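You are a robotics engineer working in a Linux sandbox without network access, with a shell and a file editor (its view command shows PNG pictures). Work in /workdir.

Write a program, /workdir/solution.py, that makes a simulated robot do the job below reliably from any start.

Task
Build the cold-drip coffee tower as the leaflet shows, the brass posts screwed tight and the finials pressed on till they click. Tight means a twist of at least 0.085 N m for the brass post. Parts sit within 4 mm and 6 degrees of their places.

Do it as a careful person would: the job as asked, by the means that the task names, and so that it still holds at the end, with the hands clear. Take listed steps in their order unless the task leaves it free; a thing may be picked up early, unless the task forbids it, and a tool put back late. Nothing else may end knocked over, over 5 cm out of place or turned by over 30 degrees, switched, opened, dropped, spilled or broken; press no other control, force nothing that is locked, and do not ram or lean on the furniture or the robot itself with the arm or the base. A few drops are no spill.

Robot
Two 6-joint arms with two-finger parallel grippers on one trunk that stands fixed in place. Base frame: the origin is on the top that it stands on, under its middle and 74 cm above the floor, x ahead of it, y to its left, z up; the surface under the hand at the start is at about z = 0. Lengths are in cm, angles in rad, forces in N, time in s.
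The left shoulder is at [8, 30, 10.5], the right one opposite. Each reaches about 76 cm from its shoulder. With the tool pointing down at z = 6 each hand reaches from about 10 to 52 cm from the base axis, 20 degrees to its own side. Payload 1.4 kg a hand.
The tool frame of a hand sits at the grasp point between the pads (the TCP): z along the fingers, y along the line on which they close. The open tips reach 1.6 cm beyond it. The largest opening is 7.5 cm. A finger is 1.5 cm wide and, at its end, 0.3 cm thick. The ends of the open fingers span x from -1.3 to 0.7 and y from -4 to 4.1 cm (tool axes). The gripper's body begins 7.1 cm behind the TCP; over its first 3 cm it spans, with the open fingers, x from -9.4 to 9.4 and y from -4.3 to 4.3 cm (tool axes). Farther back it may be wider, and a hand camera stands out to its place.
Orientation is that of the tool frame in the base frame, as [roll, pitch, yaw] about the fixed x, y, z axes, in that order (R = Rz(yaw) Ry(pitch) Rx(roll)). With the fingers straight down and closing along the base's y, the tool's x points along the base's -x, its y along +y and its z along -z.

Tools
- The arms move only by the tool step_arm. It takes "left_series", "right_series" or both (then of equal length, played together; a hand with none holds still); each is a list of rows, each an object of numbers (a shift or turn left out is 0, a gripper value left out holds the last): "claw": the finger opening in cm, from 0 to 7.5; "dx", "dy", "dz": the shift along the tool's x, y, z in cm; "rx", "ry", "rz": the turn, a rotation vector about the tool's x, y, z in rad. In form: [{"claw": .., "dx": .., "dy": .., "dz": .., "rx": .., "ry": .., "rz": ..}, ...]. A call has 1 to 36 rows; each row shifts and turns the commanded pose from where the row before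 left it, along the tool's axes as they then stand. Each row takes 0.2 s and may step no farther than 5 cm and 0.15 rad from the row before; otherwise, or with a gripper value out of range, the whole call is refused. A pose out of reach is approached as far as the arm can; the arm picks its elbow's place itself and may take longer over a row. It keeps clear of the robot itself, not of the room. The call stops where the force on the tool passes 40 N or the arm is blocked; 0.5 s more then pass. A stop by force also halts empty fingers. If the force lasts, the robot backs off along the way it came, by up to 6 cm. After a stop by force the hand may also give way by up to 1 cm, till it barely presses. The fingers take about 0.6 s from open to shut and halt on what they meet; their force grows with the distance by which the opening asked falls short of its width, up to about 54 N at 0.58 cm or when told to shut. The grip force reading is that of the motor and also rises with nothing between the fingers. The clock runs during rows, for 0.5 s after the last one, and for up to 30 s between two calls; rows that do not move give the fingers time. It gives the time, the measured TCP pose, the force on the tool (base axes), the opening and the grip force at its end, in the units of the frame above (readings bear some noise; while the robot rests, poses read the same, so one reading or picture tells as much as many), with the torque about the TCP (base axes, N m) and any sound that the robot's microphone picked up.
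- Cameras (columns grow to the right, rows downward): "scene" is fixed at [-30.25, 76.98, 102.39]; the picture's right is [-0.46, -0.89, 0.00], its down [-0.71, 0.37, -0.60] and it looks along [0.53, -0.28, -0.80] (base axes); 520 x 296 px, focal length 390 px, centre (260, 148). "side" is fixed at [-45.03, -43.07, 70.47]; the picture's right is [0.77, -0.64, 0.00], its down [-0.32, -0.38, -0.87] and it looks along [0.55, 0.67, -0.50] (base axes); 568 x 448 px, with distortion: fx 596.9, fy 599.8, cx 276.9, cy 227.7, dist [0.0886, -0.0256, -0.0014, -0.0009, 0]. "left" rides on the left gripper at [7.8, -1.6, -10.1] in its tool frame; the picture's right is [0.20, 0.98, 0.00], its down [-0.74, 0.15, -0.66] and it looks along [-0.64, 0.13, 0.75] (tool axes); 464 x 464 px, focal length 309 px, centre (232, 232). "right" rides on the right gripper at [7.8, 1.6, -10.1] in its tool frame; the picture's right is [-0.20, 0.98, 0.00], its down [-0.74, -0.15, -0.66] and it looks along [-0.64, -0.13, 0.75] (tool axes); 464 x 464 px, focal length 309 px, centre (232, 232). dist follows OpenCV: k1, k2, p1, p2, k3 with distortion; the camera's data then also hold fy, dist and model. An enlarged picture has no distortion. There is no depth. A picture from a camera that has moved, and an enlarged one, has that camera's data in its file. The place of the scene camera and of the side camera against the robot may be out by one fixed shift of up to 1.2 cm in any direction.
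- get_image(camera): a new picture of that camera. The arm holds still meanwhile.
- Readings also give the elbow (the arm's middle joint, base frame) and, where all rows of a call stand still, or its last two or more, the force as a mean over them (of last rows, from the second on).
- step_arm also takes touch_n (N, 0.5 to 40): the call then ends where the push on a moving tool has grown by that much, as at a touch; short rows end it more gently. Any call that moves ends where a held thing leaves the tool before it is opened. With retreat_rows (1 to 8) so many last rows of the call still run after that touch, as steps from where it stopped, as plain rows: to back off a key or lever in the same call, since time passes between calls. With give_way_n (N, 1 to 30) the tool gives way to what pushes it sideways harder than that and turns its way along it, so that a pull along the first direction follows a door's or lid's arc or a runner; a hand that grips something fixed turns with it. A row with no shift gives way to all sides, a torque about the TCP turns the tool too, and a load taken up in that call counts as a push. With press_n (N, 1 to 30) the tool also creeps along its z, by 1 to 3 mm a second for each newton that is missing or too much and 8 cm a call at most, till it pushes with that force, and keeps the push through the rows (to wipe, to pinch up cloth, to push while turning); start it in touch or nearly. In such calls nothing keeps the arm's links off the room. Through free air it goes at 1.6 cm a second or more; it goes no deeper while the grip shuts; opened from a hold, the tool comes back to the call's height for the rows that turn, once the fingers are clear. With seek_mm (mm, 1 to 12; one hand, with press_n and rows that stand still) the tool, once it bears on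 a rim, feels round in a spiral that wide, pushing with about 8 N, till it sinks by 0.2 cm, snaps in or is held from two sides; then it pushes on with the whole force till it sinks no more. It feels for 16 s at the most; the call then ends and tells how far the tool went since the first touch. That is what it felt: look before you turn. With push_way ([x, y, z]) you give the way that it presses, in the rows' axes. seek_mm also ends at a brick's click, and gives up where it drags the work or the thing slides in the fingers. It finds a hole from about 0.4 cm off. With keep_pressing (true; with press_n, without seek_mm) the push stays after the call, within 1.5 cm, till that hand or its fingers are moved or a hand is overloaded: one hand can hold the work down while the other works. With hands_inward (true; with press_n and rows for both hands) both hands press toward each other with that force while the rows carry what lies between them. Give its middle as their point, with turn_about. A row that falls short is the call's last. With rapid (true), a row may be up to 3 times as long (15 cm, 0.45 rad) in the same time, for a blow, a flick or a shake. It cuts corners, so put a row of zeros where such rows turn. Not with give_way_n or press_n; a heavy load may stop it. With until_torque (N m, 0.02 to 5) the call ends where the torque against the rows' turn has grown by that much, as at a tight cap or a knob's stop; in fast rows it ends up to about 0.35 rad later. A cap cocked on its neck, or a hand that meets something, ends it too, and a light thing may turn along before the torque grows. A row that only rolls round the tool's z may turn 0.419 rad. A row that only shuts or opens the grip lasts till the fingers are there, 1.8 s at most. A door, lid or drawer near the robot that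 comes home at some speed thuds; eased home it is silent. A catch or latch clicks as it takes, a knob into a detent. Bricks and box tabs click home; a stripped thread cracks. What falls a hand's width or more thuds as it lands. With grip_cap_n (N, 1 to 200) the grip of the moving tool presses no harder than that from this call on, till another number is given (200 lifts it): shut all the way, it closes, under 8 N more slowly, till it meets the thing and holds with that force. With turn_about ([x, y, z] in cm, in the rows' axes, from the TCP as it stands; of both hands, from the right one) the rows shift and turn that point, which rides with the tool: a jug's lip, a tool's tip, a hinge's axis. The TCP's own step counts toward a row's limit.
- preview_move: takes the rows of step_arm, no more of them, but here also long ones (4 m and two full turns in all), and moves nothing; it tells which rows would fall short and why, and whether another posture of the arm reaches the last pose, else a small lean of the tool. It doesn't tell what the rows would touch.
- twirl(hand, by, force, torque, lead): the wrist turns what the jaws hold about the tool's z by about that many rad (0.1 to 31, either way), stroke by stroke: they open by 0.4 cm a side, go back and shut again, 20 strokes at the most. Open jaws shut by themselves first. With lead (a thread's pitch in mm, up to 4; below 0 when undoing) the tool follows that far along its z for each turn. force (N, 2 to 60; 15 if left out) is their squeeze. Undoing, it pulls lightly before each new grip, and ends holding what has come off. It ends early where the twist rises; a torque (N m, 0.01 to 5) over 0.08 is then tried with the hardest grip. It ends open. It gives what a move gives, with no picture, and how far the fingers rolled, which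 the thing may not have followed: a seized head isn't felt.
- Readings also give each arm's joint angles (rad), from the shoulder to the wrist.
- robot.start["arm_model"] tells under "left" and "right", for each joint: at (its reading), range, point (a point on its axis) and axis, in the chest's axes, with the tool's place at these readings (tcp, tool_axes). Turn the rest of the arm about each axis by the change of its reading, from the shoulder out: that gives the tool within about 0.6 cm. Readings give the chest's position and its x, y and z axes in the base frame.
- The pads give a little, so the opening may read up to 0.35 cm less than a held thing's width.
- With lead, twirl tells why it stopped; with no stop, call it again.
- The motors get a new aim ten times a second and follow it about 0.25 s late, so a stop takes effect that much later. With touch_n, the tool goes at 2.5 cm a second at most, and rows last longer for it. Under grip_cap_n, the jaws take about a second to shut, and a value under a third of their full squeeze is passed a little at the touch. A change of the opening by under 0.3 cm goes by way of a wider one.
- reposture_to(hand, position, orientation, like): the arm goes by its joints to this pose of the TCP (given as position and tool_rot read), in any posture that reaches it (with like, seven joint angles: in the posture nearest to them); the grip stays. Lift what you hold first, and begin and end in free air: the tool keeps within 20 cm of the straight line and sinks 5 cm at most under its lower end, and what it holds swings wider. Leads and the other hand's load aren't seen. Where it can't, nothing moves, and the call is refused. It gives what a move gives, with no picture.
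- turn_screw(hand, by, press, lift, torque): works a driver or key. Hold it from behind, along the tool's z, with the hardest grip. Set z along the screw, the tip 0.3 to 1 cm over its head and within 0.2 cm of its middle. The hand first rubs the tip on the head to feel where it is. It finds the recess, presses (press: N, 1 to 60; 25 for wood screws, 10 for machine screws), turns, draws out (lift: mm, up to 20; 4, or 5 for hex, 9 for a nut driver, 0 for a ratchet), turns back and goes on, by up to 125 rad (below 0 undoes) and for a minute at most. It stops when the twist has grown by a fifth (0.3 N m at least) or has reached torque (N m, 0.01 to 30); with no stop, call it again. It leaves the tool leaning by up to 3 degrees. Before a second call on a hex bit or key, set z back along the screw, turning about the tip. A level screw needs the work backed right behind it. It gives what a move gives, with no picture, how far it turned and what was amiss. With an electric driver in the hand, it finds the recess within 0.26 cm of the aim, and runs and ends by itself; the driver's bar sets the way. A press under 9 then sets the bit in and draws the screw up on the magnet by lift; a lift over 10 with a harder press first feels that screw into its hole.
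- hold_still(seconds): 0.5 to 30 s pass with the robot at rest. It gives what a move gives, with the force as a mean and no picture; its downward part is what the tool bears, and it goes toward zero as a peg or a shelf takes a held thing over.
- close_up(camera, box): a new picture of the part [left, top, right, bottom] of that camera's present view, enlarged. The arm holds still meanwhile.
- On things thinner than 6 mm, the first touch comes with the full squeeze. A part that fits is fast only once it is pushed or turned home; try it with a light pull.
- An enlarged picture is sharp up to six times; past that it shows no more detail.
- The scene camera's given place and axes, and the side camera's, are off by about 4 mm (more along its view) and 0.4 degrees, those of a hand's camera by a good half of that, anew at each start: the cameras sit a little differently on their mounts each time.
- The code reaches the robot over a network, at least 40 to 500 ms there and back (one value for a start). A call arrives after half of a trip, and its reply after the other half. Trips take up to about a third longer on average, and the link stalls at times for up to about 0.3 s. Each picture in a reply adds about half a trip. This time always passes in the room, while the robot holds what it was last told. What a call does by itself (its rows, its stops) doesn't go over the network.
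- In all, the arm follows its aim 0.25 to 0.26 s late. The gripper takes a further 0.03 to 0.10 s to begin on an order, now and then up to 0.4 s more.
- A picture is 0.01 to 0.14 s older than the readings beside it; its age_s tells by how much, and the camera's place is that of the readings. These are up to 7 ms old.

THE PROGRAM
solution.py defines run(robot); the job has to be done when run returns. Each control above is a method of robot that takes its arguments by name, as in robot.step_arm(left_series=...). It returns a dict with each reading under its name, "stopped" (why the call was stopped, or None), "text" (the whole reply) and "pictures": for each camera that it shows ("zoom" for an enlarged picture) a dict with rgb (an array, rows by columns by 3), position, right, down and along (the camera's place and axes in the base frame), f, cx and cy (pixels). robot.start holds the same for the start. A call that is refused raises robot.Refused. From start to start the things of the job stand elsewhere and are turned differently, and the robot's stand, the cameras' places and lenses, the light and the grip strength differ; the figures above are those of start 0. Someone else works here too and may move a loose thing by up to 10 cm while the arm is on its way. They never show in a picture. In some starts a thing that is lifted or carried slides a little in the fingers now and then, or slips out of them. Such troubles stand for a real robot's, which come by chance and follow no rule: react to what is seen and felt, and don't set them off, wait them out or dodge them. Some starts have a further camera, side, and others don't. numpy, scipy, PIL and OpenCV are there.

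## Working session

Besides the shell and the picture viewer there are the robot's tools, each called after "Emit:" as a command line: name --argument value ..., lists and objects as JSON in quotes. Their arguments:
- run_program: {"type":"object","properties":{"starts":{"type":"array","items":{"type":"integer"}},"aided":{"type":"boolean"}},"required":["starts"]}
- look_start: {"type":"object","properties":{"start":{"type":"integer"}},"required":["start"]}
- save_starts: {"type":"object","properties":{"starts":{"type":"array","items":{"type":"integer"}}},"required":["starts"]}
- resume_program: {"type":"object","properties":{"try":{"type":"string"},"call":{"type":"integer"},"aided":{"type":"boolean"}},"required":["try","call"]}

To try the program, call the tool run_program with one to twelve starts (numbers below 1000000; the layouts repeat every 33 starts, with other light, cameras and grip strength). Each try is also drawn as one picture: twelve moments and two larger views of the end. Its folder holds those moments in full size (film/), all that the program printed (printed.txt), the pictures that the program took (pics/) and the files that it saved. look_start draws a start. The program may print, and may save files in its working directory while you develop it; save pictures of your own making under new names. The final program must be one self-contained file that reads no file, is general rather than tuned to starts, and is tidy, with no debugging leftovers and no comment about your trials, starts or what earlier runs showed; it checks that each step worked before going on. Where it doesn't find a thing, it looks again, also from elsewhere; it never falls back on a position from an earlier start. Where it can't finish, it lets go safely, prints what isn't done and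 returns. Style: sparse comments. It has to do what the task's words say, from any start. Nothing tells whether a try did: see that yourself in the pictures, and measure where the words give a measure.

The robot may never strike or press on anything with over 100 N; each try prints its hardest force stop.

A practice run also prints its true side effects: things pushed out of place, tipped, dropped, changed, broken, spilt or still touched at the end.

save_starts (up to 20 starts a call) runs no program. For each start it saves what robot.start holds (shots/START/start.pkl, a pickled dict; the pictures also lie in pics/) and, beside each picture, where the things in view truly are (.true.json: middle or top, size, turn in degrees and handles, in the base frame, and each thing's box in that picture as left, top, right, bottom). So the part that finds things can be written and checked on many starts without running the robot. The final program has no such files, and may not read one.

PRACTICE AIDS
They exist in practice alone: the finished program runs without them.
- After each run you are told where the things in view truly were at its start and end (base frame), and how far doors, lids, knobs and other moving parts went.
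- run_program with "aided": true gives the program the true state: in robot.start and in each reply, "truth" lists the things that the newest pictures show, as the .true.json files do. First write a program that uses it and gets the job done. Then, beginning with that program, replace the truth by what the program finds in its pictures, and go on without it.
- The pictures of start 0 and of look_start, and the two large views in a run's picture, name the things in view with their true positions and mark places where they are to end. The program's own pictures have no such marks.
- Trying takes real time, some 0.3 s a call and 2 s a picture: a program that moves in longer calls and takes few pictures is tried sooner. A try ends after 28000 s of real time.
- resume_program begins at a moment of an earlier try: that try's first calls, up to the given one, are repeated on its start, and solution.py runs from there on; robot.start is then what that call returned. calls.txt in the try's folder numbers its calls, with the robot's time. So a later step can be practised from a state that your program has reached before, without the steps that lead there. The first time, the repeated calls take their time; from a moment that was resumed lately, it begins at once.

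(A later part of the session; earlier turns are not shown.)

```bash
cd /workdir && sed -n 280,428p src/f_bench.py
```

```text
            view = self.views[arm.side]
            uv = np.clip(view.project(points)[0], 0, view.size)
            size = np.clip(np.ptp(uv, axis=0).max(), view.size.min() / 2.5, view.size.min())
            corner = np.clip((uv.min(0) + uv.max(0) - size) / 2, 0, view.size - size)
            box = np.r_[corner, corner + size] if size < 0.8 * view.size.min() else None
        data = self.snap(arm.side, box)
        if arm.side not in self.cameras:
            self.add_camera(arm.side, data)
        lines = self.study(arm.side, data, wary=True)
        if lines is None:  # a stretched arm may still be swaying
            self.call('hold_still', seconds=3)
            lines = self.study(arm.side, self.snap(arm.side, box))
        return lines

    def overview(self, name, weights):
        """Looks over the table in enlarged pictures of a fixed camera."""
        view = self.views[name]
        uv, depth = view.project(SPOTS + 2 * UP)
        wanted = view.inside(uv, 0) & (weights > 0.05 * weights.max()) & (depth > 10)
        if not wanted.any():
            return
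        size = view.size / np.clip(np.median(depth[wanted]) / view.focal[0] / 0.14, 1.5, 4)
        low, high = np.maximum(uv[wanted].min(0) - 12, 0), np.minimum(uv[wanted].max(0) + 12, view.size)
        low = np.minimum(low, view.size - size)
        edges = [np.linspace(a, max(a, b - n), int(max(b - a - n, 0) / (n - 3) + 1.8)) for a, b, n in zip(low, high, size)]
        boxes = [np.r_[corner, corner + size] for corner in map(np.array, itertools.product(*edges))]
        tiles = [self.snap(name, box) for box in boxes if ((uv[wanted] > box[:2]) & (uv[wanted] < box[2:])).all(1).any()]
        if tiles:
            self.study(name, stitched(tiles))

    def study(self, name, data, wary=False):
        """Corrects the estimate by a picture and finds in it what is missing or has moved. Returns the outlines by part.

        If wary, a picture that mostly goes against what is known is left unused, and the result is None.
        """
        picture, est, blocks, known = Picture(self.cameras[name], data), self.est, self.blocks(), self.known()
        coarseness = {part: picture.coarseness(part.middle()) for part in known}
        if name in SIDES and self.arms[name].load:
            self.notice_slide(picture, self.arms[name].load, blocks)
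        before, sure = (est.x.copy(), est.P.copy()), self.sure_of(picture.camera)
        lines = track(est, [(picture, part) for part in known if coarseness[part] < 0.3], known, blocks)
        if wary and sure and sum(len(line.uv) * np.sign(0.42 - line.quality) for line in lines if line.part.state != 'held') > 15:
            est.x, est.P = before
            return None
        plain, rejected = [line for line in lines if len(line.uv) > 0.7 * line.whole], False
        if not sure and sum(line.quality > 0.6 for line in lines) < max(1 if self.seat else 2, 0.5 * len(plain)):
            est.x, est.P = before
            rejected = len(known) > 2
        for part in self.parts:
            part.matched = not rejected and any(line.part is part and line.quality >= part.least() for line in lines)
        if rejected:
            return {}
        for line in lines:
            if line.quality > line.part.least() + 0.13 and line.part.ray is not None and norm(unit(line.ray) - line.part.ray) > 0.2:
                self.trust(line.part)
            elif line.part.matched and line.part.ray is None:
                line.part.trusted = line.part.pose()
        for line in plain:
            if line.part.state == 'loose' and coarseness[line.part] < 0.2:
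                line.part.doubts = 0 if line.part.matched else line.part.doubts + 1
        if any(part.matched for part in self.in_rack):
            for part in self.in_rack:
                part.doubts = 0
        wanted = [part for part in self.parts if part.state == 'missing' or any(line.part is part for line in plain) and part.doubts]
        if wanted:
            self.discover(name, picture, wanted, blocks)
        for part in self.known():
            if part.state == 'loose' and part.doubts > 1:
                self.lose(part)
            elif part.matched and part.kind in BOLTED and not part.parent and not any(other.parent is part for other in known):
                self.find_turn(picture, part, blocks)
            elif part.matched and part.tumbled and part.state == 'loose' and not part.way:
                self.find_ends(picture, part, blocks)
            elif part.matched and part.kind in ALIKE and part.state == 'loose':
                self.identify(picture, part, blocks)
        self.separate()
        return {line.part: line for line in lines}

    def separate(self):
        """Of two parts that seem to be in one another, drops the one that is less sure."""
        parts = [part for part in self.known() if part.state == 'built' or not part.way]
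        parts.sort(key=lambda part: (part.state == 'built', part.ray is None, part.matched, RADIUS[part.kind], part in self.in_rack))
        for part, other in itertools.combinations(parts, 2):
            if part.state == 'loose' and part not in self.in_rack and other.overlaps(part.kind, part.pose()):
                self.decoys.append(part.position())
                part.trusted = part.trusted if part.handled or part.ray is not None else None
                self.lose(part)

    def notice_slide(self, picture, part, blocks):
        """Lets a held part have slid in the fingers if that fits the picture better."""
        def suppose(move, share):
            self.est.x, self.est.P, part.local = x.copy(), P.copy(), move @ local
            part.loosen(share * SLIDE, at(PINCH))

        def fit(move, share):
            suppose(move, share)
            lines = track(self.est, [(picture, part)], self.known(), blocks)
            return sum(line.quality * min(len(line.uv) / (0.7 * expected + 1), 1) for line in lines)

        x, P, local, still = self.est.x, self.est.P, part.local, np.eye(4)
        expected = len(Outline(picture, part, self.all_but([part]), blocks).uv)
        options = [(fit(still, 0) + 0.1, still, 0), (fit(still, 1), still, 1)]
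        suppose(still, 0)
        if options[0][0] < 0.85 and expected > 20:
            axis = np.cross(part.relative()[:3, 2], (0, 1, 0))
            sags = [about(PINCH, axis * angle * DEG) for angle in (-7, -3, 3, 7) if part.kind == 'deck']
            options += [(fit(move, 0.5) - 0.03, move, 0.5) for move in slides(picture, part, blocks) + sags]
        suppose(*max(options, key=lambda option: option[0])[1:])

    def trust(self, part):
        """Takes a part to be where it seems, and the room round it to be free."""
        part.ray, part.trusted = None, part.pose()
        self.known_free += list(part.middle()[:2] + circle(max(RADIUS[part.kind], 4), 8))

    def doubt(self, part):
        if any(other.matched for other in self.in_rack):
            self.in_rack.pop(part, None)
        part.doubts += part.state == 'loose'
        if part.doubts > 1:
            self.lose(part)

    def sure_of(self, camera):
        J = camera.jacobian()[3:]
        return np.trace(J @ self.est.P @ J.T) < (1.5 * DEG) ** 2

    def lose(self, part):
        for member in self.in_rack if part in self.in_rack else [part]:
            member.state, member.doubts, member.sharpest, member.way = 'missing', 0, np.inf, None
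            if member.lost():
                member.reset(None, member.trusted, np.zeros(6))
        self.unseen = np.maximum(self.unseen, 1 if part.lost() and part.ray is None else 0.3)

    def discover(self, name, picture, wanted, blocks):
        """Looks for these parts in a picture, and notes which spots of the table it shows."""
        eye, (uv, depth) = picture.camera.position(), picture.project(SPOTS)
        shown = picture.inside(uv, 12) & (depth > 5) & REACHED
        shown[shown] = unhidden(SPOTS[shown], eye, blocks, 1.0)
        tints = tint(picture.smooth[tuple(uv[shown].astype(int).T[::-1])])
        tints = tints[(np.abs(tints[:, :2] - (0.08, -0.25)) < 0.15).all(1)]
        if len(tints) > 15:
            self.table[name] = np.median(tints, 0)
        if name not in self.table:
            return
        scan, found = Scan(picture, blocks, self.table[name]), []
        for finder in (self.find_rack, self.find_standing, self.find_dropped):
            found += finder(scan, [part for part in wanted if part not in found], blocks)
        for part in found:
            part.matched, part.doubts = True, 0
        if found:
```

```bash
cd /workdir && cat src/g_grip.py src/d_see.py
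```

```text
# ---------------------------------------------------------------- grips and places

# the height of the fingertips over the part's bottom, and its width between them
GRIPS = {
    'brass': (6.4, 1.7), 'black': (6.4, 1.7), 'valve': (7.55, 0.98), 'finial': (0.45, 1.8), 'filter': (2.85, 1.08),
    'collar': (0.8, 5.6), 'spreader': (0.8, 4.8), 'lid': (0.8, 5.8), 'beaker': (6.2, 5.6), 'narrow': (3.7, 4.8),
    'wide': (4.3, 5.8), 'deck': (0.15, 5.2),
}
# heights over the seat: where the part enters something, where it is let go, where it is free; and how far the fingers open
SEATS = {
    'brass': ([0.82], 0, 6.7, 1.6), 'beaker': ([1.15], 0, 14.0, 0.9), 'collar': ([0.7], 0, 7.3, 0.9),
    'deck': ([2.6], 0, 4.6, 2.0), 'narrow': ([1.55], 0, 5.0, 1.6), 'filter': ([4.8], 0.8, 6.6, 0.6),
    'spreader': ([0.7], 0, 2.8, 1.4), 'black': ([1.6], 0, 6.0, 1.4), 'finial': ([1.2], 0.2, 3.3, 1.4),
    'wide': ([1.62], 0, 5.0, 1.4), 'valve': ([1.7], 0, 7.9, 1.4), 'lid': ([3.2, 0.7], 0, 4.8, 1.4),
}
# how far from its bottom a lying part is held
WAISTS = {'brass': 6.2, 'black': 6.2, 'valve': 8.25, 'finial': 1.2, 'filter': 3.15, 'beaker': 4.6, 'narrow': 4.2, 'wide': 4.5,
          **dict.fromkeys(CAPS, 0.65)}
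# how a part is taken: how far off its waist, at what skew, and how much wider than it the fingers open
PLAIN = (0.0, 0.0, 2.4)
TIPS = [(-0.6, 0, 1.6), (0.7, 0, 1.6)]
LEANS = np.array([-32, -24, -16, -8, 0, 4, 10, 16, 22, 28, 34, 40, 45, 50, 56]) * DEG
HEADINGS = np.arange(0, 360, 6) * DEG
HOVER, THREAD, TOUCH, LAG, TIGHT = 0.45, 0.33, 8, 0.4, 2.5
FIRM = 0.16  # N m: the twist that is asked for, and the joints' friction on top of it
# where a part is tried, one after the other: ahead of its seat, to the left of it, and turned
SHIFTS = np.array([(0, 0, 0), (0, 0, 0), (0.15, 0, 0.025), (-0.15, 0, -0.025), (0.08, 0.14, -0.025), (0.08, -0.14, 0.025),
                   (0.3, 0, 0), (-0.3, 0, 0)])
# how much too far ahead these appear in the fingers
BEYOND = {'narrow': 0.06, 'filter': 0.13, 'wide': 0.04, 'collar': -0.04, 'lid': -0.05}


def grip_of(kind, lean, side=0):
    """The tool's pose in the frame of the part. A deck is held by its rim and its middle hole, on either side."""
    M = hand_pose((0, 0, 0), 0, lean)
    return at((-apply(M, PINCH)[0], 4.5 * side, GRIPS[kind][0] - apply(M, TIPS)[:, 2].min())) @ M


def grips_of(kind):
    if kind == 'deck':
        return [(lean, grip_of(kind, lean, side)) for lean in LEANS[LEANS >= 0] for side in (1, -1)]
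    return [(lean, grip_of(kind, lean)) for lean in LEANS]


def lying_grips(kind):
    """The grips on a part that lies with its top ahead of the hand or behind it."""
    grips = []
    for lean, tilt in itertools.product(np.array([-44, -34, -20, 0, 20, 32, 42, 50]) * DEG, (LYING[kind], -LYING[kind])):
        rest, M = frame(ry(tilt), UP * lift_of(kind, abs(tilt))), hand_pose((0, 0, 0), 0, lean)
        x, _, z = apply(rest, UP * WAISTS[kind])
        if kind != 'filter' or -85 * DEG < lean + tilt < 125 * DEG:  # else the fingers meet its disc
            grips.append((lean, inverse(rest) @ at((x - apply(M, PINCH)[0], 0, max(0.4 * z, z - 1.2) - apply(M, TIPS)[:, 2].min())) @ M))
    return grips


def levelled(grip):
    return frame(rz(-heading_of(grip))) @ grip


class Place:
    """Where a part rests, given in a parent's frame, and the way up from there. A lying part's top points to yaw."""

    slant = np.zeros(3)  # the turn from upright of a part that leans on something

    def __init__(self, kind, parent, offset, way=None, tilt=0.0, yaw=None, manner=PLAIN):
        self.kind, self.parent, self.offset, self.tilt, self.yaw, self.manner = kind, parent, np.array(offset, float), tilt, yaw, manner
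        self.entries, self.floor, self.top, gap = self.way = way or SEATS[kind]
        self.opening, self.plumb, self.lift = min(GRIPS[kind][1] + gap, OPEN), self.entries[0] + HOVER + 0.1, lift_of(kind, tilt)

    def pose(self):
        return (self.parent.pose() if self.parent else np.eye(4)) @ at(self.offset)

    def point(self):
        M = self.pose()
        return np.r_[apply(M, UP * (0 if self.tilt or self.slant.any() else self.entries[-1]))[:2], max(M[2, 3], self.lift)]

    def headings(self, grip, wanted):
        return wanted if self.yaw is None else np.array([self.yaw + np.pi * (levelled(grip)[0, 2] < 0)])

    def holding(self, point, heading, grip):
        """The pose of the tool that holds the part at that point."""
        grip = levelled(grip)
        return frame(rot(self.slant) @ rz(heading) @ ry(np.copysign(self.tilt, grip[0, 2])), point) @ grip

    def heights(self):
        stages = np.linspace(self.floor, self.plumb, int(self.plumb / 2) + 2), np.linspace(self.plumb, self.top, int(self.top / 2) + 2)
        return np.r_[stages[0], stages[1][1:]]


def open_way(kind, z=0.0, depth=0.3, gap=PLAIN[2]):
    """The way up from a place that is not a seat."""
    return [depth], 0, max(CRUISE + ROOMY - z, HEIGHT[kind] - GRIPS[kind][0] + ROOMY), gap


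def place_of(part, manner=PLAIN):
    (shift, skew, gap), M = manner, part.pose()
    if lies(M):
        N = about(apply(M, UP * (WAISTS[part.kind] + shift)), UP * skew) @ M @ at(UP * shift)
        way, yaw = open_way(part.kind, gap=gap), None if on_end(M) else np.arctan2(N[1, 2], N[0, 2])
        return Place(part.kind, part, apply(inverse(M), N[:3, 3]), way, np.pi if on_end(M) else tilt_of(M), yaw, manner)
    depth = 1.7 if RADIUS[part.kind] < 1 and M[2, 3] > 0.5 else 0.3
    place = Place(part.kind, part, (0, 0, 0), part.way or open_way(part.kind, M[2, 3], depth, gap), manner=manner)
    if tilt_of(M) > 6 * DEG and part.state == 'loose':
        place.slant = tilt_of(M) * unit(np.cross(UP, M[:3, 2]))
    return place


def awkward_places(part):
    """Further ways to take a part that is hemmed in or lies across the arm's reach."""
    shifts = (0, -2.5, 1.7) if part.fallen() and part.kind in ('brass', 'black') else (0,)
    skews = [] if not part.fallen() or part.kind in GLASSES + CAPS else [20] if HEIGHT[part.kind] < 5 else [20, 40]
    manners = [(0, 1.0), (0, PLAIN[2])] + [(side * skew * DEG, 0.8 + skew / 10) for skew in skews for side in (1, -1)]
    return [place_of(part, (shift, *manner)) for shift in shifts for manner in manners]


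class Station:
    """One way for a hand to hold a part at a place and to rise from it."""

    def __init__(self, space, place, heading, grip, point=None, whim=0.0):
        self.space, self.arm, self.place, self.grip, self.heights = space, space.arm, place, grip, place.heights()
        self.heading, self.point = place.headings(grip, [heading])[0], place.point() if point is None else point
        point, M = self.point, place.holding(self.point, self.heading, grip)
        self.way, self.cost = space.column(M, point, self.heights, place.plumb), np.inf
        if self.way:
            self.poses, self.top = [pose for pose, _ in self.way], self.way[-1][1]
            q = self.way[0][1]
            self.leeway = min(leeway(q) for height, (_, q) in zip(self.heights, self.way) if height <= place.plumb)
            self.flaws = (self.leeway < 0.08) + 2 * sum(any(travel(q, bad) < 0.25 for _, q in self.way) for bad in self.arm.refused)
            self.cost = (5 * max(0.2 - self.leeway, 0) + 0.25 * (q[4] ** 2 + q[5] ** 2) + (norm((point - self.arm.foot)[:2]) / 50) ** 2
                         + norm(rotvec(M[:3, :3].T @ self.poses[-1][:3, :3])) + TIGHT * self.flaws + whim
                         + np.abs(place.manner) @ (0.2, 2, 0))
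            if place.kind == 'finial' and place.way is SEATS['finial']:
                self.cost += 20 * max(0.06 - slack(pushing(q, space.frames(q), point, 18)), 0)

    def rooms(self):
        rooms = []
        for height, (_, q) in zip(self.heights, self.way or []):
            load = (self.place.kind, inverse(self.grip)) if height > self.place.plumb + 0.5 else None
            rooms.append(self.space.clearance(q, self.place.opening, load))
            if rooms[-1] < -0.1:
                break
        return np.array(rooms or [-1])

    def price(self):
        """The cost, with that of passing close to things."""
        least, short = self.rooms.min(), np.maximum(1.4 - self.rooms, 0) ** 2
        return self.cost + 2 * short.mean() + 2 * short.max() + TIGHT * (least < 0.3) if least > 0.05 else np.inf

    def pose_at(self, height):
        k = np.interp(height, self.heights, range(len(self.heights)))
        return between(self.poses[int(k)], self.poses[int(np.ceil(k))], k % 1)

    def tight(self):
        return self.flaws > 0 or self.rooms.min() < 0.3


def stations(space, place, grip, headings, whim):
    """Those that are in reach, by their number among the headings."""
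    point, headings = place.point(), place.headings(grip, headings)
    facing = (np.abs(wrap(headings - bearing(space.side, point))) < 2.3) & (norm(point - space.arm.foot) < 80)
    found = {k: Station(space, place, headings[k], grip, point, whim()) for k in np.flatnonzero(facing)}
    return {k: station for k, station in found.items() if station.way}


def best_of(group, limit=np.inf):
    """The station with the least price, if that is under the limit."""
    best = None
    for station in sorted(group, key=lambda station: station.cost):
        if station.cost < limit and station.price < limit:
            best, limit = station, station.price
    return best


def best_pair(options):
    """Of (extra cost, stations to take at, stations to set down at) options, the cheapest two stations, or None."""
    best, least = None, np.inf
    options = [(extra + min(s.cost for s in starts), extra, starts, ends) for extra, starts, ends in options if starts and ends]
    for bound, extra, starts, ends in sorted(options, key=lambda option: option[0] + min(s.cost for s in option[3])):
        end = best_of(ends, least - bound)
        start = end and best_of(starts, least - extra - end.price)
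        if start:
            best, least = (start, end), extra + start.price + end.price
    return best


# ---------------------------------------------------------------- finding things

# log(red / green), log(blue / green) and log(green), each against the table's: the mean and the spread
GLASS, STEEL = ((-0.11, 0.01, -0.28), (0.05, 0.07, 0.35)), ((0.01, -0.08, -0.25), (0.06, 0.16, 0.55))
BRASS, WALNUT = ((0.36, -1.4, -0.55), (0.18, 0.45, 0.45)), ((0.43, -0.48, -0.6), (0.13, 0.16, 0.45))
COLOURS = {
    'base': WALNUT, 'deck': WALNUT, 'brass': BRASS, 'valve': BRASS, 'finial': BRASS, 'filter': STEEL, 'spreader': STEEL,
    'beaker': GLASS, 'narrow': GLASS, 'wide': GLASS, 'lid': ((0.24, -0.44, -0.07), (0.08, 0.14, 0.3)),
    'black': ((0.05, -0.05, -1.8), (0.25, 0.25, 0.5)), 'collar': ((0.03, -0.05, -1.1), (0.1, 0.18, 0.55)),
}
STANDS_AT = {'deck': 1.4, **{kind: place[2] for kind, place in RACK}}
STEP, CELL = 0.3, 16
CORNER = np.array([-10.0, -72.0])
CELLS = np.array(list(itertools.product(range(18), range(35))))
SPOTS = np.c_[CORNER + (CELLS + 0.5) * CELL * STEP, np.full(len(CELLS), 1.0)]
REACHED = (SPOTS[:, 0] > -5) & (np.min([norm(SPOTS[:, :2] - foot_of(side)[:2], axis=1) for side in SIDES], 0) < 68)


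def tint(rgb):
    logs = np.log(rgb + 6)
    return np.stack([logs[..., 0] - logs[..., 1], logs[..., 2] - logs[..., 1], logs[..., 1]], -1)


def unhidden(X, eye, blocks, margin):
    clear = np.ones(len(X), bool)
    for block, M in blocks:
        A = inverse(M)
        clear[clear] = ~block.hides(apply(A, X[clear]), apply(A, eye), margin)
    return clear


def inner_points(kind):
    _, _, z0, z1, r, _, bore, _ = max(SHAPES[kind], key=lambda s: s[4] * (s[3] - s[2] + s[4] + s[6]))
    if kind == 'valve':
        return np.outer([2, 3.5, 5, 6.5, 7.9, 8.6], UP)
    if z1 - z0 > r:
        return np.c_[circle(0.3 * r, 8), np.linspace(z0, z1, 10)[1:-1]]
    return np.c_[circle((r + max(bore, 0.3 * r)) / 2, 8), np.full(8, z1)]


def standing(z):
    return [at(UP * z)]


def slanted(tilt, origin, count=12):
    return [at((0, 0, 0), yaw) @ frame(ry(tilt), origin) for yaw in np.arange(count) * 2 * np.pi / count]


def tumbled(kind):
    """The groups of poses in which a part that has fallen over may rest, with its middle over the origin."""
    groups = []
    for tilt in [LYING[kind]] + [np.pi] * (kind in GLASSES + CAPS) if kind in LYING else []:
        M = frame(ry(tilt), (-np.sin(tilt) * HEIGHT[kind] / 2, 0, lift_of(kind, tilt)))
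        groups.append([frame(rz(yaw)) @ M for yaw in np.arange(0, 360, 360 if on_end(M) else 4 if HEIGHT[kind] > 8 else 10) * DEG])
    return groups


def rested(kind, M, props):
    """The pose into which a part settles from M on the table and on flat things, each given as x, y, radius and top."""
    X, middle = apply(M, SURFACE[kind]), apply(M, UP * HEIGHT[kind] / 2)
    floor = ((norm(X[:, None, :2] - props[:, :2], axis=2) < props[:, 2]) * props[:, 3]).max(1)
    slopes = np.arange(-0.4, 0.41, 0.025)[:, None] * unit(M[:2, 2]) * (not on_end(M))
    lifts = (floor - X[:, 2] - slopes @ (X - middle)[:, :2].T).max(1)
    best = np.argmin(lifts + 0.1 * norm(slopes, axis=1))
    return raised(about(middle, np.cross((*slopes[best], 0), UP)) @ M, lifts[best])


def peaks(scores, poses, count):
    """The best scores that stand out from their neighbours, each with its pose."""
    best = scores.max(0)
    index = np.argwhere((best > 0.25) & (best == cv2.dilate(best, np.ones((9, 9)))))
    index = index[np.argsort(-best[tuple(index.T)])[:count]]
    return [(best[i, j], at((*(CORNER + (i * STEP, j * STEP)), 0)) @ poses[np.argmax(scores[:, i, j])]) for i, j in index]


class Scan:
    """How well a part, at each point of the table, fits one picture."""

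    def __init__(self, picture, blocks, table):
        self.picture, self.C = picture, picture.camera.pose()
        eye = self.C[:3, 3]
        pixels = np.stack(np.meshgrid(*[np.arange(0, n, 6) + 3.0 for n in picture.size]), -1)
        clear = unhidden(picture.on_plane(pixels.reshape(-1, 2), 1.0), eye, blocks, 0.2).reshape(pixels.shape[:2])
        self.clear = np.kron(clear, np.ones((6, 6), bool))[:picture.size[1], :picture.size[0]] & picture.known
        self.clear[[0, -1]] = self.clear[:, [0, -1]] = False
        self.tints = tint(picture.smooth) - table

    def shown(self, z):
        (uv, depth), half, focal = self.picture.project(SPOTS + UP * z, self.C), self.picture.size / 2, self.picture.focal[0]
        return (np.abs(uv - half) < half + 4 * focal / np.maximum(depth[:, None], 5)).all(1) & (depth > 5) & (depth < 0.3 * focal)

    def likeness(self, kind, x, y):
        mean, sigma = np.float32(COLOURS[kind])
        return np.exp(-0.3 * (((self.tints[y, x] - mean) / sigma) ** 2).sum(-1))

    def pixels(self, places, offsets):
        K = np.c_[np.diag(self.picture.focal), self.picture.centre]
        K = np.vstack([K, UP]) @ self.C[:3, :3].T
        h = np.float32(K @ (places - self.C[:3, 3]).T)[:, :, None] + np.float32(K @ offsets.T)[:, None]
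        depth = np.maximum(h[2], 1)
        return [np.clip(h[k] / depth, 0, self.picture.size[k] - 1).astype(int) for k in (0, 1)]

    def colour(self, kind, places, offsets):
        x, y = self.pixels(places, offsets)
        seen = self.clear[y, x]
        return (self.likeness(kind, x, y) * seen).sum(1) / np.maximum(seen.sum(1), 0.6 * seen.shape[1])

    def scores(self, kind, poses, cells=REACHED):
        scores = np.zeros((len(poses), *(CELLS.max(0) + 1) * CELL), np.float32)
        grid, inner = np.array(list(itertools.product(range(CELL), repeat=2))), [apply(M, inner_points(kind)) for M in poses]
        for cell in CELLS[cells & self.shown(poses[0][2, 3])]:
            index = cell * CELL + grid
            places = np.c_[CORNER + index * STEP, np.zeros(len(index))]
            if len(poses) > 1 and self.colour(kind, places, apply(poses[0], [UP * HEIGHT[kind] / 2])).max() < 0.15:
                continue
            for layer, M, offsets in zip(scores, poses, inner):
                colour = self.colour(kind, places, offsets)
                likely = colour > 0.2
                if likely.any():
                    layer[tuple(index[likely].T)] = self.edges(kind, places[likely], M) * np.sqrt(colour[likely])
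        return scores

    def edges(self, kind, places, M):
        middle = places.mean(0)
        eye = apply(inverse(M), self.C[:3, 3] - middle)
        X, way = outline(kind, eye, norm(eye), 0.12 * max(RADIUS[kind], 2) + 0.1)
        shown = ~hidden_by(kind, X, eye) & (norm(X[:, :2], axis=1) > 6 if RADIUS[kind] > 6 else True)
        X, way = apply(M, X[shown]), way[shown] @ M[:3, :3].T
        along = self.picture.project(middle + X + 0.01 * way, self.C)[0] - self.picture.project(middle + X, self.C)[0]
        scale = 2 ** int(np.clip(np.log2(STEP * self.picture.focal[0] / norm(eye) / 1.6), 0, 2))
        maps = self.picture.edge_maps(scale)
        x, y = self.pixels(places, X)
        seen = self.clear[y, x]
        strength = maps[direction_bin(along[:, ::-1] * [-1, 1]), np.minimum(y // scale, maps.shape[1] - 1),
                        np.minimum(x // scale, maps.shape[2] - 1)]
        return (strength * seen).sum(1) / np.maximum(seen.sum(1), 0.75 * len(X))

    def best_near(self, kind, M, steps):
        shifts = np.array(box(*[range(-steps, steps + 1)] * 2, [0])) * STEP
        scores = self.edges(kind, shifts, M) * np.sqrt(self.colour(kind, shifts, apply(M, inner_points(kind))))
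        return scores.max(), at(shifts[np.argmax(scores)]) @ M

    def propped(self, kind, M, props):
        """The best score and pose, if any, of a part that seems to be on the table at M but rests on other things."""
        middle, found = apply(M, UP * HEIGHT[kind] / 2), []
        ray = self.C[:3, 3] - middle
        for lift, turn in itertools.product((0.8, 1.6, 2.4), [0] if on_end(M) else np.r_[-16:17:4, 164:197:4] * DEG):
            N = rested(kind, at(ray * [1, 1, 0] * lift / ray[2]) @ about(middle, UP * turn) @ M, props)
            if abs(apply(N, UP * HEIGHT[kind] / 2)[2] - middle[2] - lift) < 0.6:
                found.append(self.best_near(kind, N, 7))
        return sorted(found, key=lambda pair: -pair[0])[:1]

    def on_deck(self, kind, poses, top):
        """The best scores and poses of a part on the deck whose top is there."""
        poses = [raised(M, top[2]) for M in poses]
        seen = peaks(self.scores(kind, poses, norm((SPOTS - top)[:, :2], axis=1) < 10), poses, 4)
        return [(score, M) for score, M in seen if norm((apply(M, UP * HEIGHT[kind] / 2) - top)[:2]) < 7]

    def at_seat(self, kind, seat, entry):
        """Scores and poses of a part that fell into its seat or onto the way in. The valve would lean in its glass."""
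        leaning = [self.best_near(kind, seat @ M, 1) for M in slanted(43 * DEG, (-2.4, 0, 1.9), 36) if kind == 'valve']
        return [self.best_near(kind, seat, 1), self.best_near(kind, raised(seat, entry), 8)] + sorted(leaning, key=lambda pair: -pair[0])[:3]

    def rack_poses(self, members):
        """The best fitting pose of the rack with these (kind, place) on it."""
        scores = {kind: self.scores(kind, standing(STANDS_AT[kind])) for kind in {kind for kind, _ in members}}
        maps = {kind: cv2.dilate(layers[0], np.ones((2, 2))) for kind, layers in scores.items()}
        poses = np.array([peak @ at((0, 0, 0), yaw) @ at((-place[0], -place[1], 0)) for kind, place in members
                          for _, peak in peaks(scores[kind], standing(0), 4) for yaw in np.arange(0, 360, 2) * DEG])
        if not len(poses):
            return []
        total = 0
        for kind, place in members:
            index = np.round(((poses @ np.r_[place, 1])[:, :2] - CORNER) / STEP).astype(int)
            total = total + maps[kind][tuple(np.clip(index, 0, np.array(maps[kind].shape) - 1).T)]
        return [poses[np.argmax(total)]] if total.max() > 0.25 * len(members) else []
```

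```bash
cd /workdir && sed -n 1,320p src/h_job.py
```

```text
# ---------------------------------------------------------------- the job

class Builder(Bench):
    def __init__(self, robot):
        super().__init__(robot)
        self.setbacks = 0

    def whim(self):
        """A random cost, so that what has failed is tried in another way."""
        return 0.4 * self.setbacks * self.rng.random()

    def built(self, kind):
        return [part for part in self.parts if part.kind == kind and part.state == 'built']

    def holder(self):
        return next((arm for arm in self.arms.values() if arm.load), None)

    def loose(self, kind):
        return [part for part in self.parts if part.kind == kind and part.state == 'loose']

    def nearest_arms(self, part):
        return sorted(self.arms.values(), key=lambda arm: norm(arm.foot - part.position()))

    # -------- planning

    def plan(self, sources, seat):
        """The stations at which a hand takes a part and sets it down: at the seat or, if no one grip serves well, on the table."""
        @functools.cache
        def space(arm, place):
            lifted = [place.parent] if place in sources else [source.parent for source in sources if source.parent.way or fallen]
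            return self.space(arm, lifted, True, 0.05)

        @functools.cache
        def choices(hand, place):
            arm, (lean, grip) = hands[hand]
            yaw = yaw_of((place.parent if place in sources else self.base).pose())
            return {} if place.manner[1] and lean < 0 else stations(space(arm, place), place, grip, yaw + HEADINGS, self.whim)

        def leg(origins, goal):
            options = []
            for hand, (_, (lean, _)) in enumerate(hands):
                extra = 0.5 * ((lean - 22 * DEG) / (25 * DEG)) ** 2 + self.whim()
                for origin in [origin for origin in origins if (fallen or choices(hand, goal)) and choices(hand, origin)]:
                    turns = len(HEADINGS) // 3 if seat.kind == 'deck' and origin.parent and goal.parent else 1
                    options += [(extra, *[[station for k, station in choices(hand, place).items() if k % turns == turn]
                                          for place in (origin, goal)]) for turn in range(turns)]
            return best_pair(options)

        def tight(route):
            return sum(station.tight() for station in route) if route else 9

        def upright():
            best = leg(sources, seat)
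            if tight(best) and not (best and seat.kind == 'valve'):
                ends = [best_of([s for hand in range(len(hands)) for place in places for s in choices(hand, place).values()])
                        for places in (sources, [seat])]
                for place in self.free_places(seat.kind, arms) if all(ends) else []:
                    if tight(best) > tight(ends) and (first := leg(sources, place)) and (second := leg([place], seat)):
                        best = min(best, first + second, key=tight)
            return best

        def raising():
            goals = [seat] if seat.kind == 'valve' else self.standing_places(seat.kind, arms, 6)
            for goal in goals:
                if route := leg(sources, goal):
                    return route
            for place in self.lying_places(seat.kind, arms):
                if (route := leg(sources, place)) and any(leg([place], goal) for goal in goals):
                    return route
            return None

        arms, fallen = self.nearest_arms(sources[0].parent), sources[0].tilt > 0
        hands = list(itertools.product(arms, lying_grips(seat.kind) if fallen else grips_of(seat.kind)))
        return raising() if fallen else upright()

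    def free_spots(self, radius, arms):
        """Spots of the table that are clear within that radius, those first that suit these arms best."""
        space = self.space(arms[0], alone=True)
        spots = SPOTS[REACHED] * [1, 1, 0]
        room = np.array([(norm((space.points - spot)[:, :2], axis=1) - space.radii)[space.points[:, 2] < 20].min() for spot in spots])
        inside = (spots[:, :2] @ space.fence[:, :2].T + space.fence[:, 2]).max(1) < 2 - radius
        cost = sum(((norm((spots - arm.foot)[:, :2], axis=1) - 30) / 12) ** 2 for arm in arms) - np.minimum(room - radius, 7) / 2
        return [spots[k] for k in np.argsort(cost) if inside[k] and room[k] > radius + 2][:14]

    def free_places(self, kind, arms, tilt=0.0):
        return [Place(kind, None, spot, open_way(kind), tilt) for spot in self.free_spots(RADIUS[kind], arms)]

    def standing_places(self, kind, arms, count):
        """Where a part can be stood up. A squat one rights itself from a tilt."""
        tilts = np.array([0, 12, 25, 35] if kind in ('filter', *CAPS) else [0, 12, 25] if kind == 'finial' else [0]) * DEG
        return [place for tilt in tilts for arm in arms for place in self.free_places(kind, [arm], tilt)[:count]]

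    def lying_places(self, kind, arms):
        spots = [spot for arm in arms for spot in self.free_spots(max(HEIGHT[kind] / 2, RADIUS[kind]), [arm])[:6]]
        return [Place(kind, None, spot - rz(yaw) @ (HEIGHT[kind] / 2, 0, 0), open_way(kind), LYING[kind], yaw)
                for spot in spots for yaw in HEADINGS[::5]]

    def access(self, part, coming=()):
        """0 if a hand can take the part well with these further points in the way, 1 if barely, 2 if not at all."""
        place, grade = place_of(part), 2
        spaces = [self.space(arm, [part], True, 0.05, coming) for arm in self.nearest_arms(part)]
        for (_, grip), space in itertools.product(sorted(grips_of(part.kind), key=lambda grip: abs(grip[0] - 28 * DEG)), spaces):
            if best := best_of(stations(space, place, grip, HEADINGS[::2], float).values()):
                grade = int(best.tight())
            if grade == 0:
                break
        return grade

    def plan_delivery(self, arm, place):
        grip, yaw = inverse(arm.load.relative()), yaw_of(self.base.pose())
        headings = yaw + (heading_of(grip) + np.arange(3) * 120 * DEG if place.kind == 'deck' and place.parent else HEADINGS)
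        return best_of(stations(self.space(arm, alone=True, spare=0.03), place, grip, headings, self.whim).values())

    # -------- taking

    def approach(self, station, postures=()):
        """Takes the hand over the station, with the other arm out of the way of these postures too."""
        arm = station.arm
        postures = [*np.linspace(arm.q, station.top, 4), station.way[0][1], *postures]
        self.make_way(self.other(arm), np.vstack([station.space.body(q) for q in postures]))
        self.go(arm, station.top, None if arm.load else station.place.opening)

    def rise(self, station):
        """Lifts the hand out of the column over a place."""
        arm, place = station.arm, station.place
        done = place.floor + (arm.pose() - station.poses[0])[2, 3]
        pivot = station.point + UP * done
        space = self.space(arm, spare=0.0)
        for top in np.arange(place.top - done, 0.3, -1.0):
            way = space.column(arm.pose(), pivot, np.linspace(0, top, int(top) + 2)[1:], place.plumb - done - 0.3)
            if way:
                self.follow(arm, [pose for pose, _ in way], step=2.0)
                return

    def reach_round(self, planned, postures=()):
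        """Brings the open fingers round the part, and makes sure on the way that it is still where it was thought."""
        arm, kind, part = planned.arm, planned.place.kind, planned.place.parent
        over = apply(part.pose(), SURFACE[kind])[:, 2].max() - apply(planned.poses[0], TIPS)[:, 2].min() + 1.0
        height = planned.place.top + 0.1
        self.approach(planned, postures)
        try:
            for stop in [over, -1] if planned.place.top > over + 2.5 else [-1]:
                self.look(arm)
                if not part.matched:
                    self.doubt(part)
                    raise Trouble(f'the {kind} is not where it was')
                place = place_of(part, planned.place.manner)
                station = Station(self.space(arm, [part], spare=0.015), place, planned.heading, planned.grip)
                if (part.kind != kind or part.fallen() != (planned.place.tilt > 0) or norm(station.point - planned.point) > 1.5
                        or station.rooms.min() < -0.1):
                    raise Trouble(f'the {kind} has to be taken in another way')
                poses = [station.pose_at(h) for h in [*station.heights[::-1], stop] if max(stop, 0) <= h < height]
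                self.follow(arm, poses, step=1.8, rest=1)
                if norm((arm.pose() - poses[-1])[:3, 3]) > 0.3:
                    self.follow(arm, poses[-1:], rest=1)
                height = stop
        except Trouble:
            self.rise(planned)
            raise

    def take(self, station):
        arm, place, part = station.arm, station.place, station.place.parent
        self.reach_round(station)
        self.claw(arm, 0, 25 if part.kind in GLASSES else 200)
        if not -0.5 < arm.width - GRIPS[part.kind][1] < 0.35:
            self.claw(arm, place.opening)
            self.rise(station)
            self.doubt(part)
            raise Trouble(f'the fingers missed the {part.kind}')
        if part.kind == 'deck' and 1 < part.position()[2] < 2:
            self.rests.append(np.c_[part.position()[:2] + np.vstack([circle(r, 12) for r in (1.5, 3.5, 5.5)]), np.ones(36)])
            part.homes = [Place(part.kind, None, part.position(), place.way)]
        self.in_rack.pop(part, None)
        part.attach(arm)
        axis = part.relative()[:3, 2]
        skew = np.arcsin(abs(axis[1])) * (abs(axis[1]) > 0.1)  # the pads square it up
        part.local = about(np.array(PINCH), skew * unit(np.cross(axis, axis * [1, 0, 1]))) @ part.local
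        part.loosen([0.07 + skew, 0.3, 0.07, *[1 * DEG + 0.2 * skew] * 3], at(PINCH))
        middle = apply(part.relative(), station.grip[:3, 3] * [0, 0, 1])
        if part.kind != 'deck':
            self.est.measure(part.motion_against(arm, arm.pose() @ at(middle))[1:2], [-middle[1]], [0.05])
        arm.load, part.state, part.width, part.way, part.handled = part, 'held', arm.width, None, True
        self.rise(station)

    # -------- setting down

    def hold_pose(self, station, height, shift=(0, 0, 0)):
        """The pose of the tool at which its load is at that height over the place, shifted by (x, y, turn)."""
        place, grip, heading = station.place, inverse(station.arm.load.relative()), station.heading
        if place.kind == 'deck' and place.parent:
            heading += wrap(yaw_of(self.base.pose()) - heading + heading_of(grip), 120 * DEG)
        return place.holding(place.point() + rz(heading) @ (*shift[:2], height), heading + shift[2], grip)

    def height_over(self, station):
        """The height of the load over the place, with what the arm bends under a push."""
        return (station.arm.load.position() - station.place.point())[2] + 0.02 * max(station.arm.force[2] - 3, 0)

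    def look_closely(self, arm, part, place):
        radius = RADIUS[part.kind] + 1.5
        ring = np.c_[circle(radius, 8), np.zeros(8)]
        return self.look(arm, np.vstack([ring + part.position() + UP * min(HEIGHT[part.kind], 4), ring + place.point()]))

    def line_up(self, station, height, shift):
        arm, part = station.arm, station.arm.load
        for attempt in range(4):
            self.follow(arm, [self.hold_pose(station, height, shift)], step=1.0, rest=1)
            self.look_closely(arm, part, station.place)
            self.see_load(arm)
            wanted = self.hold_pose(station, height, shift) @ part.relative()
            points = np.c_[BOLTS, np.zeros(3)] if part.kind == 'deck' else np.zeros((1, 3))
            miss = norm((apply(wanted, points) - apply(part.pose(), points))[:, :2], axis=1).max()
            allowed = 0.07 + 0.02 * attempt + 0.04 * (len(points) > 1) if station.place.parent else 0.4
            if miss < allowed and tilt_of(inverse(wanted) @ part.pose()) < 1.5 * DEG:
                return

    def see_load(self, arm):
        if not arm.load.matched:
            arm.load.loosen(SLIDE, at(PINCH))
            self.look(arm)
            if not arm.load.matched:
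                raise Trouble(f'the {arm.load.kind} is not seen in the fingers')

    def lower(self, station, floor, shift):
        """Lowers the load in short steps till it bears on something. Tells whether it got down to that height."""
        arm, goal = station.arm, self.height_over(station)
        while goal > floor - 0.2 and not self.clicked:
            near = any(goal - 1.0 < z < goal + 0.5 for z in station.place.entries + [floor])
            goal = max(goal - (0.35 if near else 0.8), floor - 0.2)
            self.follow(arm, [self.hold_pose(station, goal, shift)], step=0.5, free=False, rest=1)
            if arm.force[2] > TOUCH or self.height_over(station) > goal + LAG:
                break
        return self.clicked or self.height_over(station) < floor + 0.4

    def twist(self, station, shift):
        """Turns the load to and fro while it bears lightly, so that it finds its hole."""
        height = self.height_over(station) - 0.3
        poses = [self.hold_pose(station, height, shift + turn * UP) for turn in (0, -0.1, -0.2, -0.1, 0, 0.1, 0.2, 0.1, 0)]
        self.follow(station.arm, poses, step=1.0, turn=0.08, free=False, rest=1)

    def insert(self, station):
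        kind, entries, floor = station.place.kind, station.place.entries, station.place.floor
        for entry, below in zip(entries, [entry + HOVER for entry in entries[1:]] + [floor]):
            for shift in SHIFTS * (1, 1, kind == 'deck') + (BEYOND.get(kind, 0), 0, 0):
                self.line_up(station, entry + HOVER, shift)
                if self.lower(station, below, shift):
                    break
                if RADIUS[kind] < 1:
                    self.twist(station, shift)
                    if self.lower(station, below, shift):
                        break
                self.look(station.arm)
            else:
                raise Trouble(f'the {kind} does not go in')

    def press_home(self, arm):
        """Pushes the load straight down, harder and harder, till it clicks."""
        for force in range(10, 34, 4):
            if not self.clicked and norm(arm.force) < 28:
                self.play(arm, [pushing(arm.q, arm.frames(), arm.load.position(), force)], step=8, free=False, rest=2)
        if not self.clicked:
            raise Trouble('the finial did not click')

    def bring_down(self, station):
        arm, place = station.arm, station.place
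        above = [pose for pose, height in zip(station.poses, station.heights) if height > place.plumb + 0.01]
        self.follow(arm, above[::-1], step=1.8)
        if place.parent:
            self.insert(station)
        else:
            self.line_up(station, HOVER + 0.3, SHIFTS[0])
            self.lower(station, -0.05, SHIFTS[0])
        if place.kind == 'finial' and place.parent:
            self.press_home(arm)
        if arm.force[2] > TOUCH:
            self.follow(arm, [self.hold_pose(station, self.height_over(station) - 0.05)], step=0.5, free=False, rest=1)

    def set_down(self, station):
        arm, place, part = station.arm, station.place, station.arm.load
        self.approach(station)
        tower = [other for other, line in self.look(arm).items() if other.state == 'built' and len(line.uv) > 30]
        if place.parent and tower and not any(other.matched for other in tower):
            self.find_tower(arm)
            raise Trouble('the tower is not where it was')
        self.see_load(arm)
        station = Station(self.space(arm, spare=0.01), place, station.heading, inverse(part.relative()))
        if station.rooms.min() < -0.1 or place.parent and self.holds_badly(arm):
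            raise Trouble(f'the {part.kind} has to be set down in another way')
        self.clicked = False
        try:
            self.bring_down(station)
        except Trouble:
            if not (self.clicked and arm.load):
                self.rise(station)
                raise
        M = part.pose()
        self.claw(arm, place.opening)
        arm.load, part.state = None, 'loose'
        if place.parent:
            self.base.loosen(spread(0.03, 0, 0, 0.2))
            part.way = place.way
            self.suppose_seated(part, place)
        elif place.yaw is not None:
            part.reset(None, frame(M[:3, :3], station.point), spread(1, 0.05, 0.5, 6))
        else:
            part.reset(None, at(place.offset, yaw_of(M)), spread(0.2 + place.tilt, 0.03, 0.3, 1.5))
        part.trusted = part.pose()
        self.rise(station)
        return part

    def holds_badly(self, arm):
        """Tells whether the load has slid so far that it is better taken anew."""
        return apply(inverse(arm.load.relative()), PINCH)[2] > GRIPS[arm.load.kind][0] + 2.1 and arm.load.kind != 'valve'

    def suppose_seated(self, part, place, doubt=1):
        yaw = yaw_of(inverse(place.parent.pose()) @ part.pose())
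        part.reset(place.parent, at(place.offset, yaw), doubt * spread(0.15, 0.35, 2.5, 1))

    def find_tower(self, arm):
```

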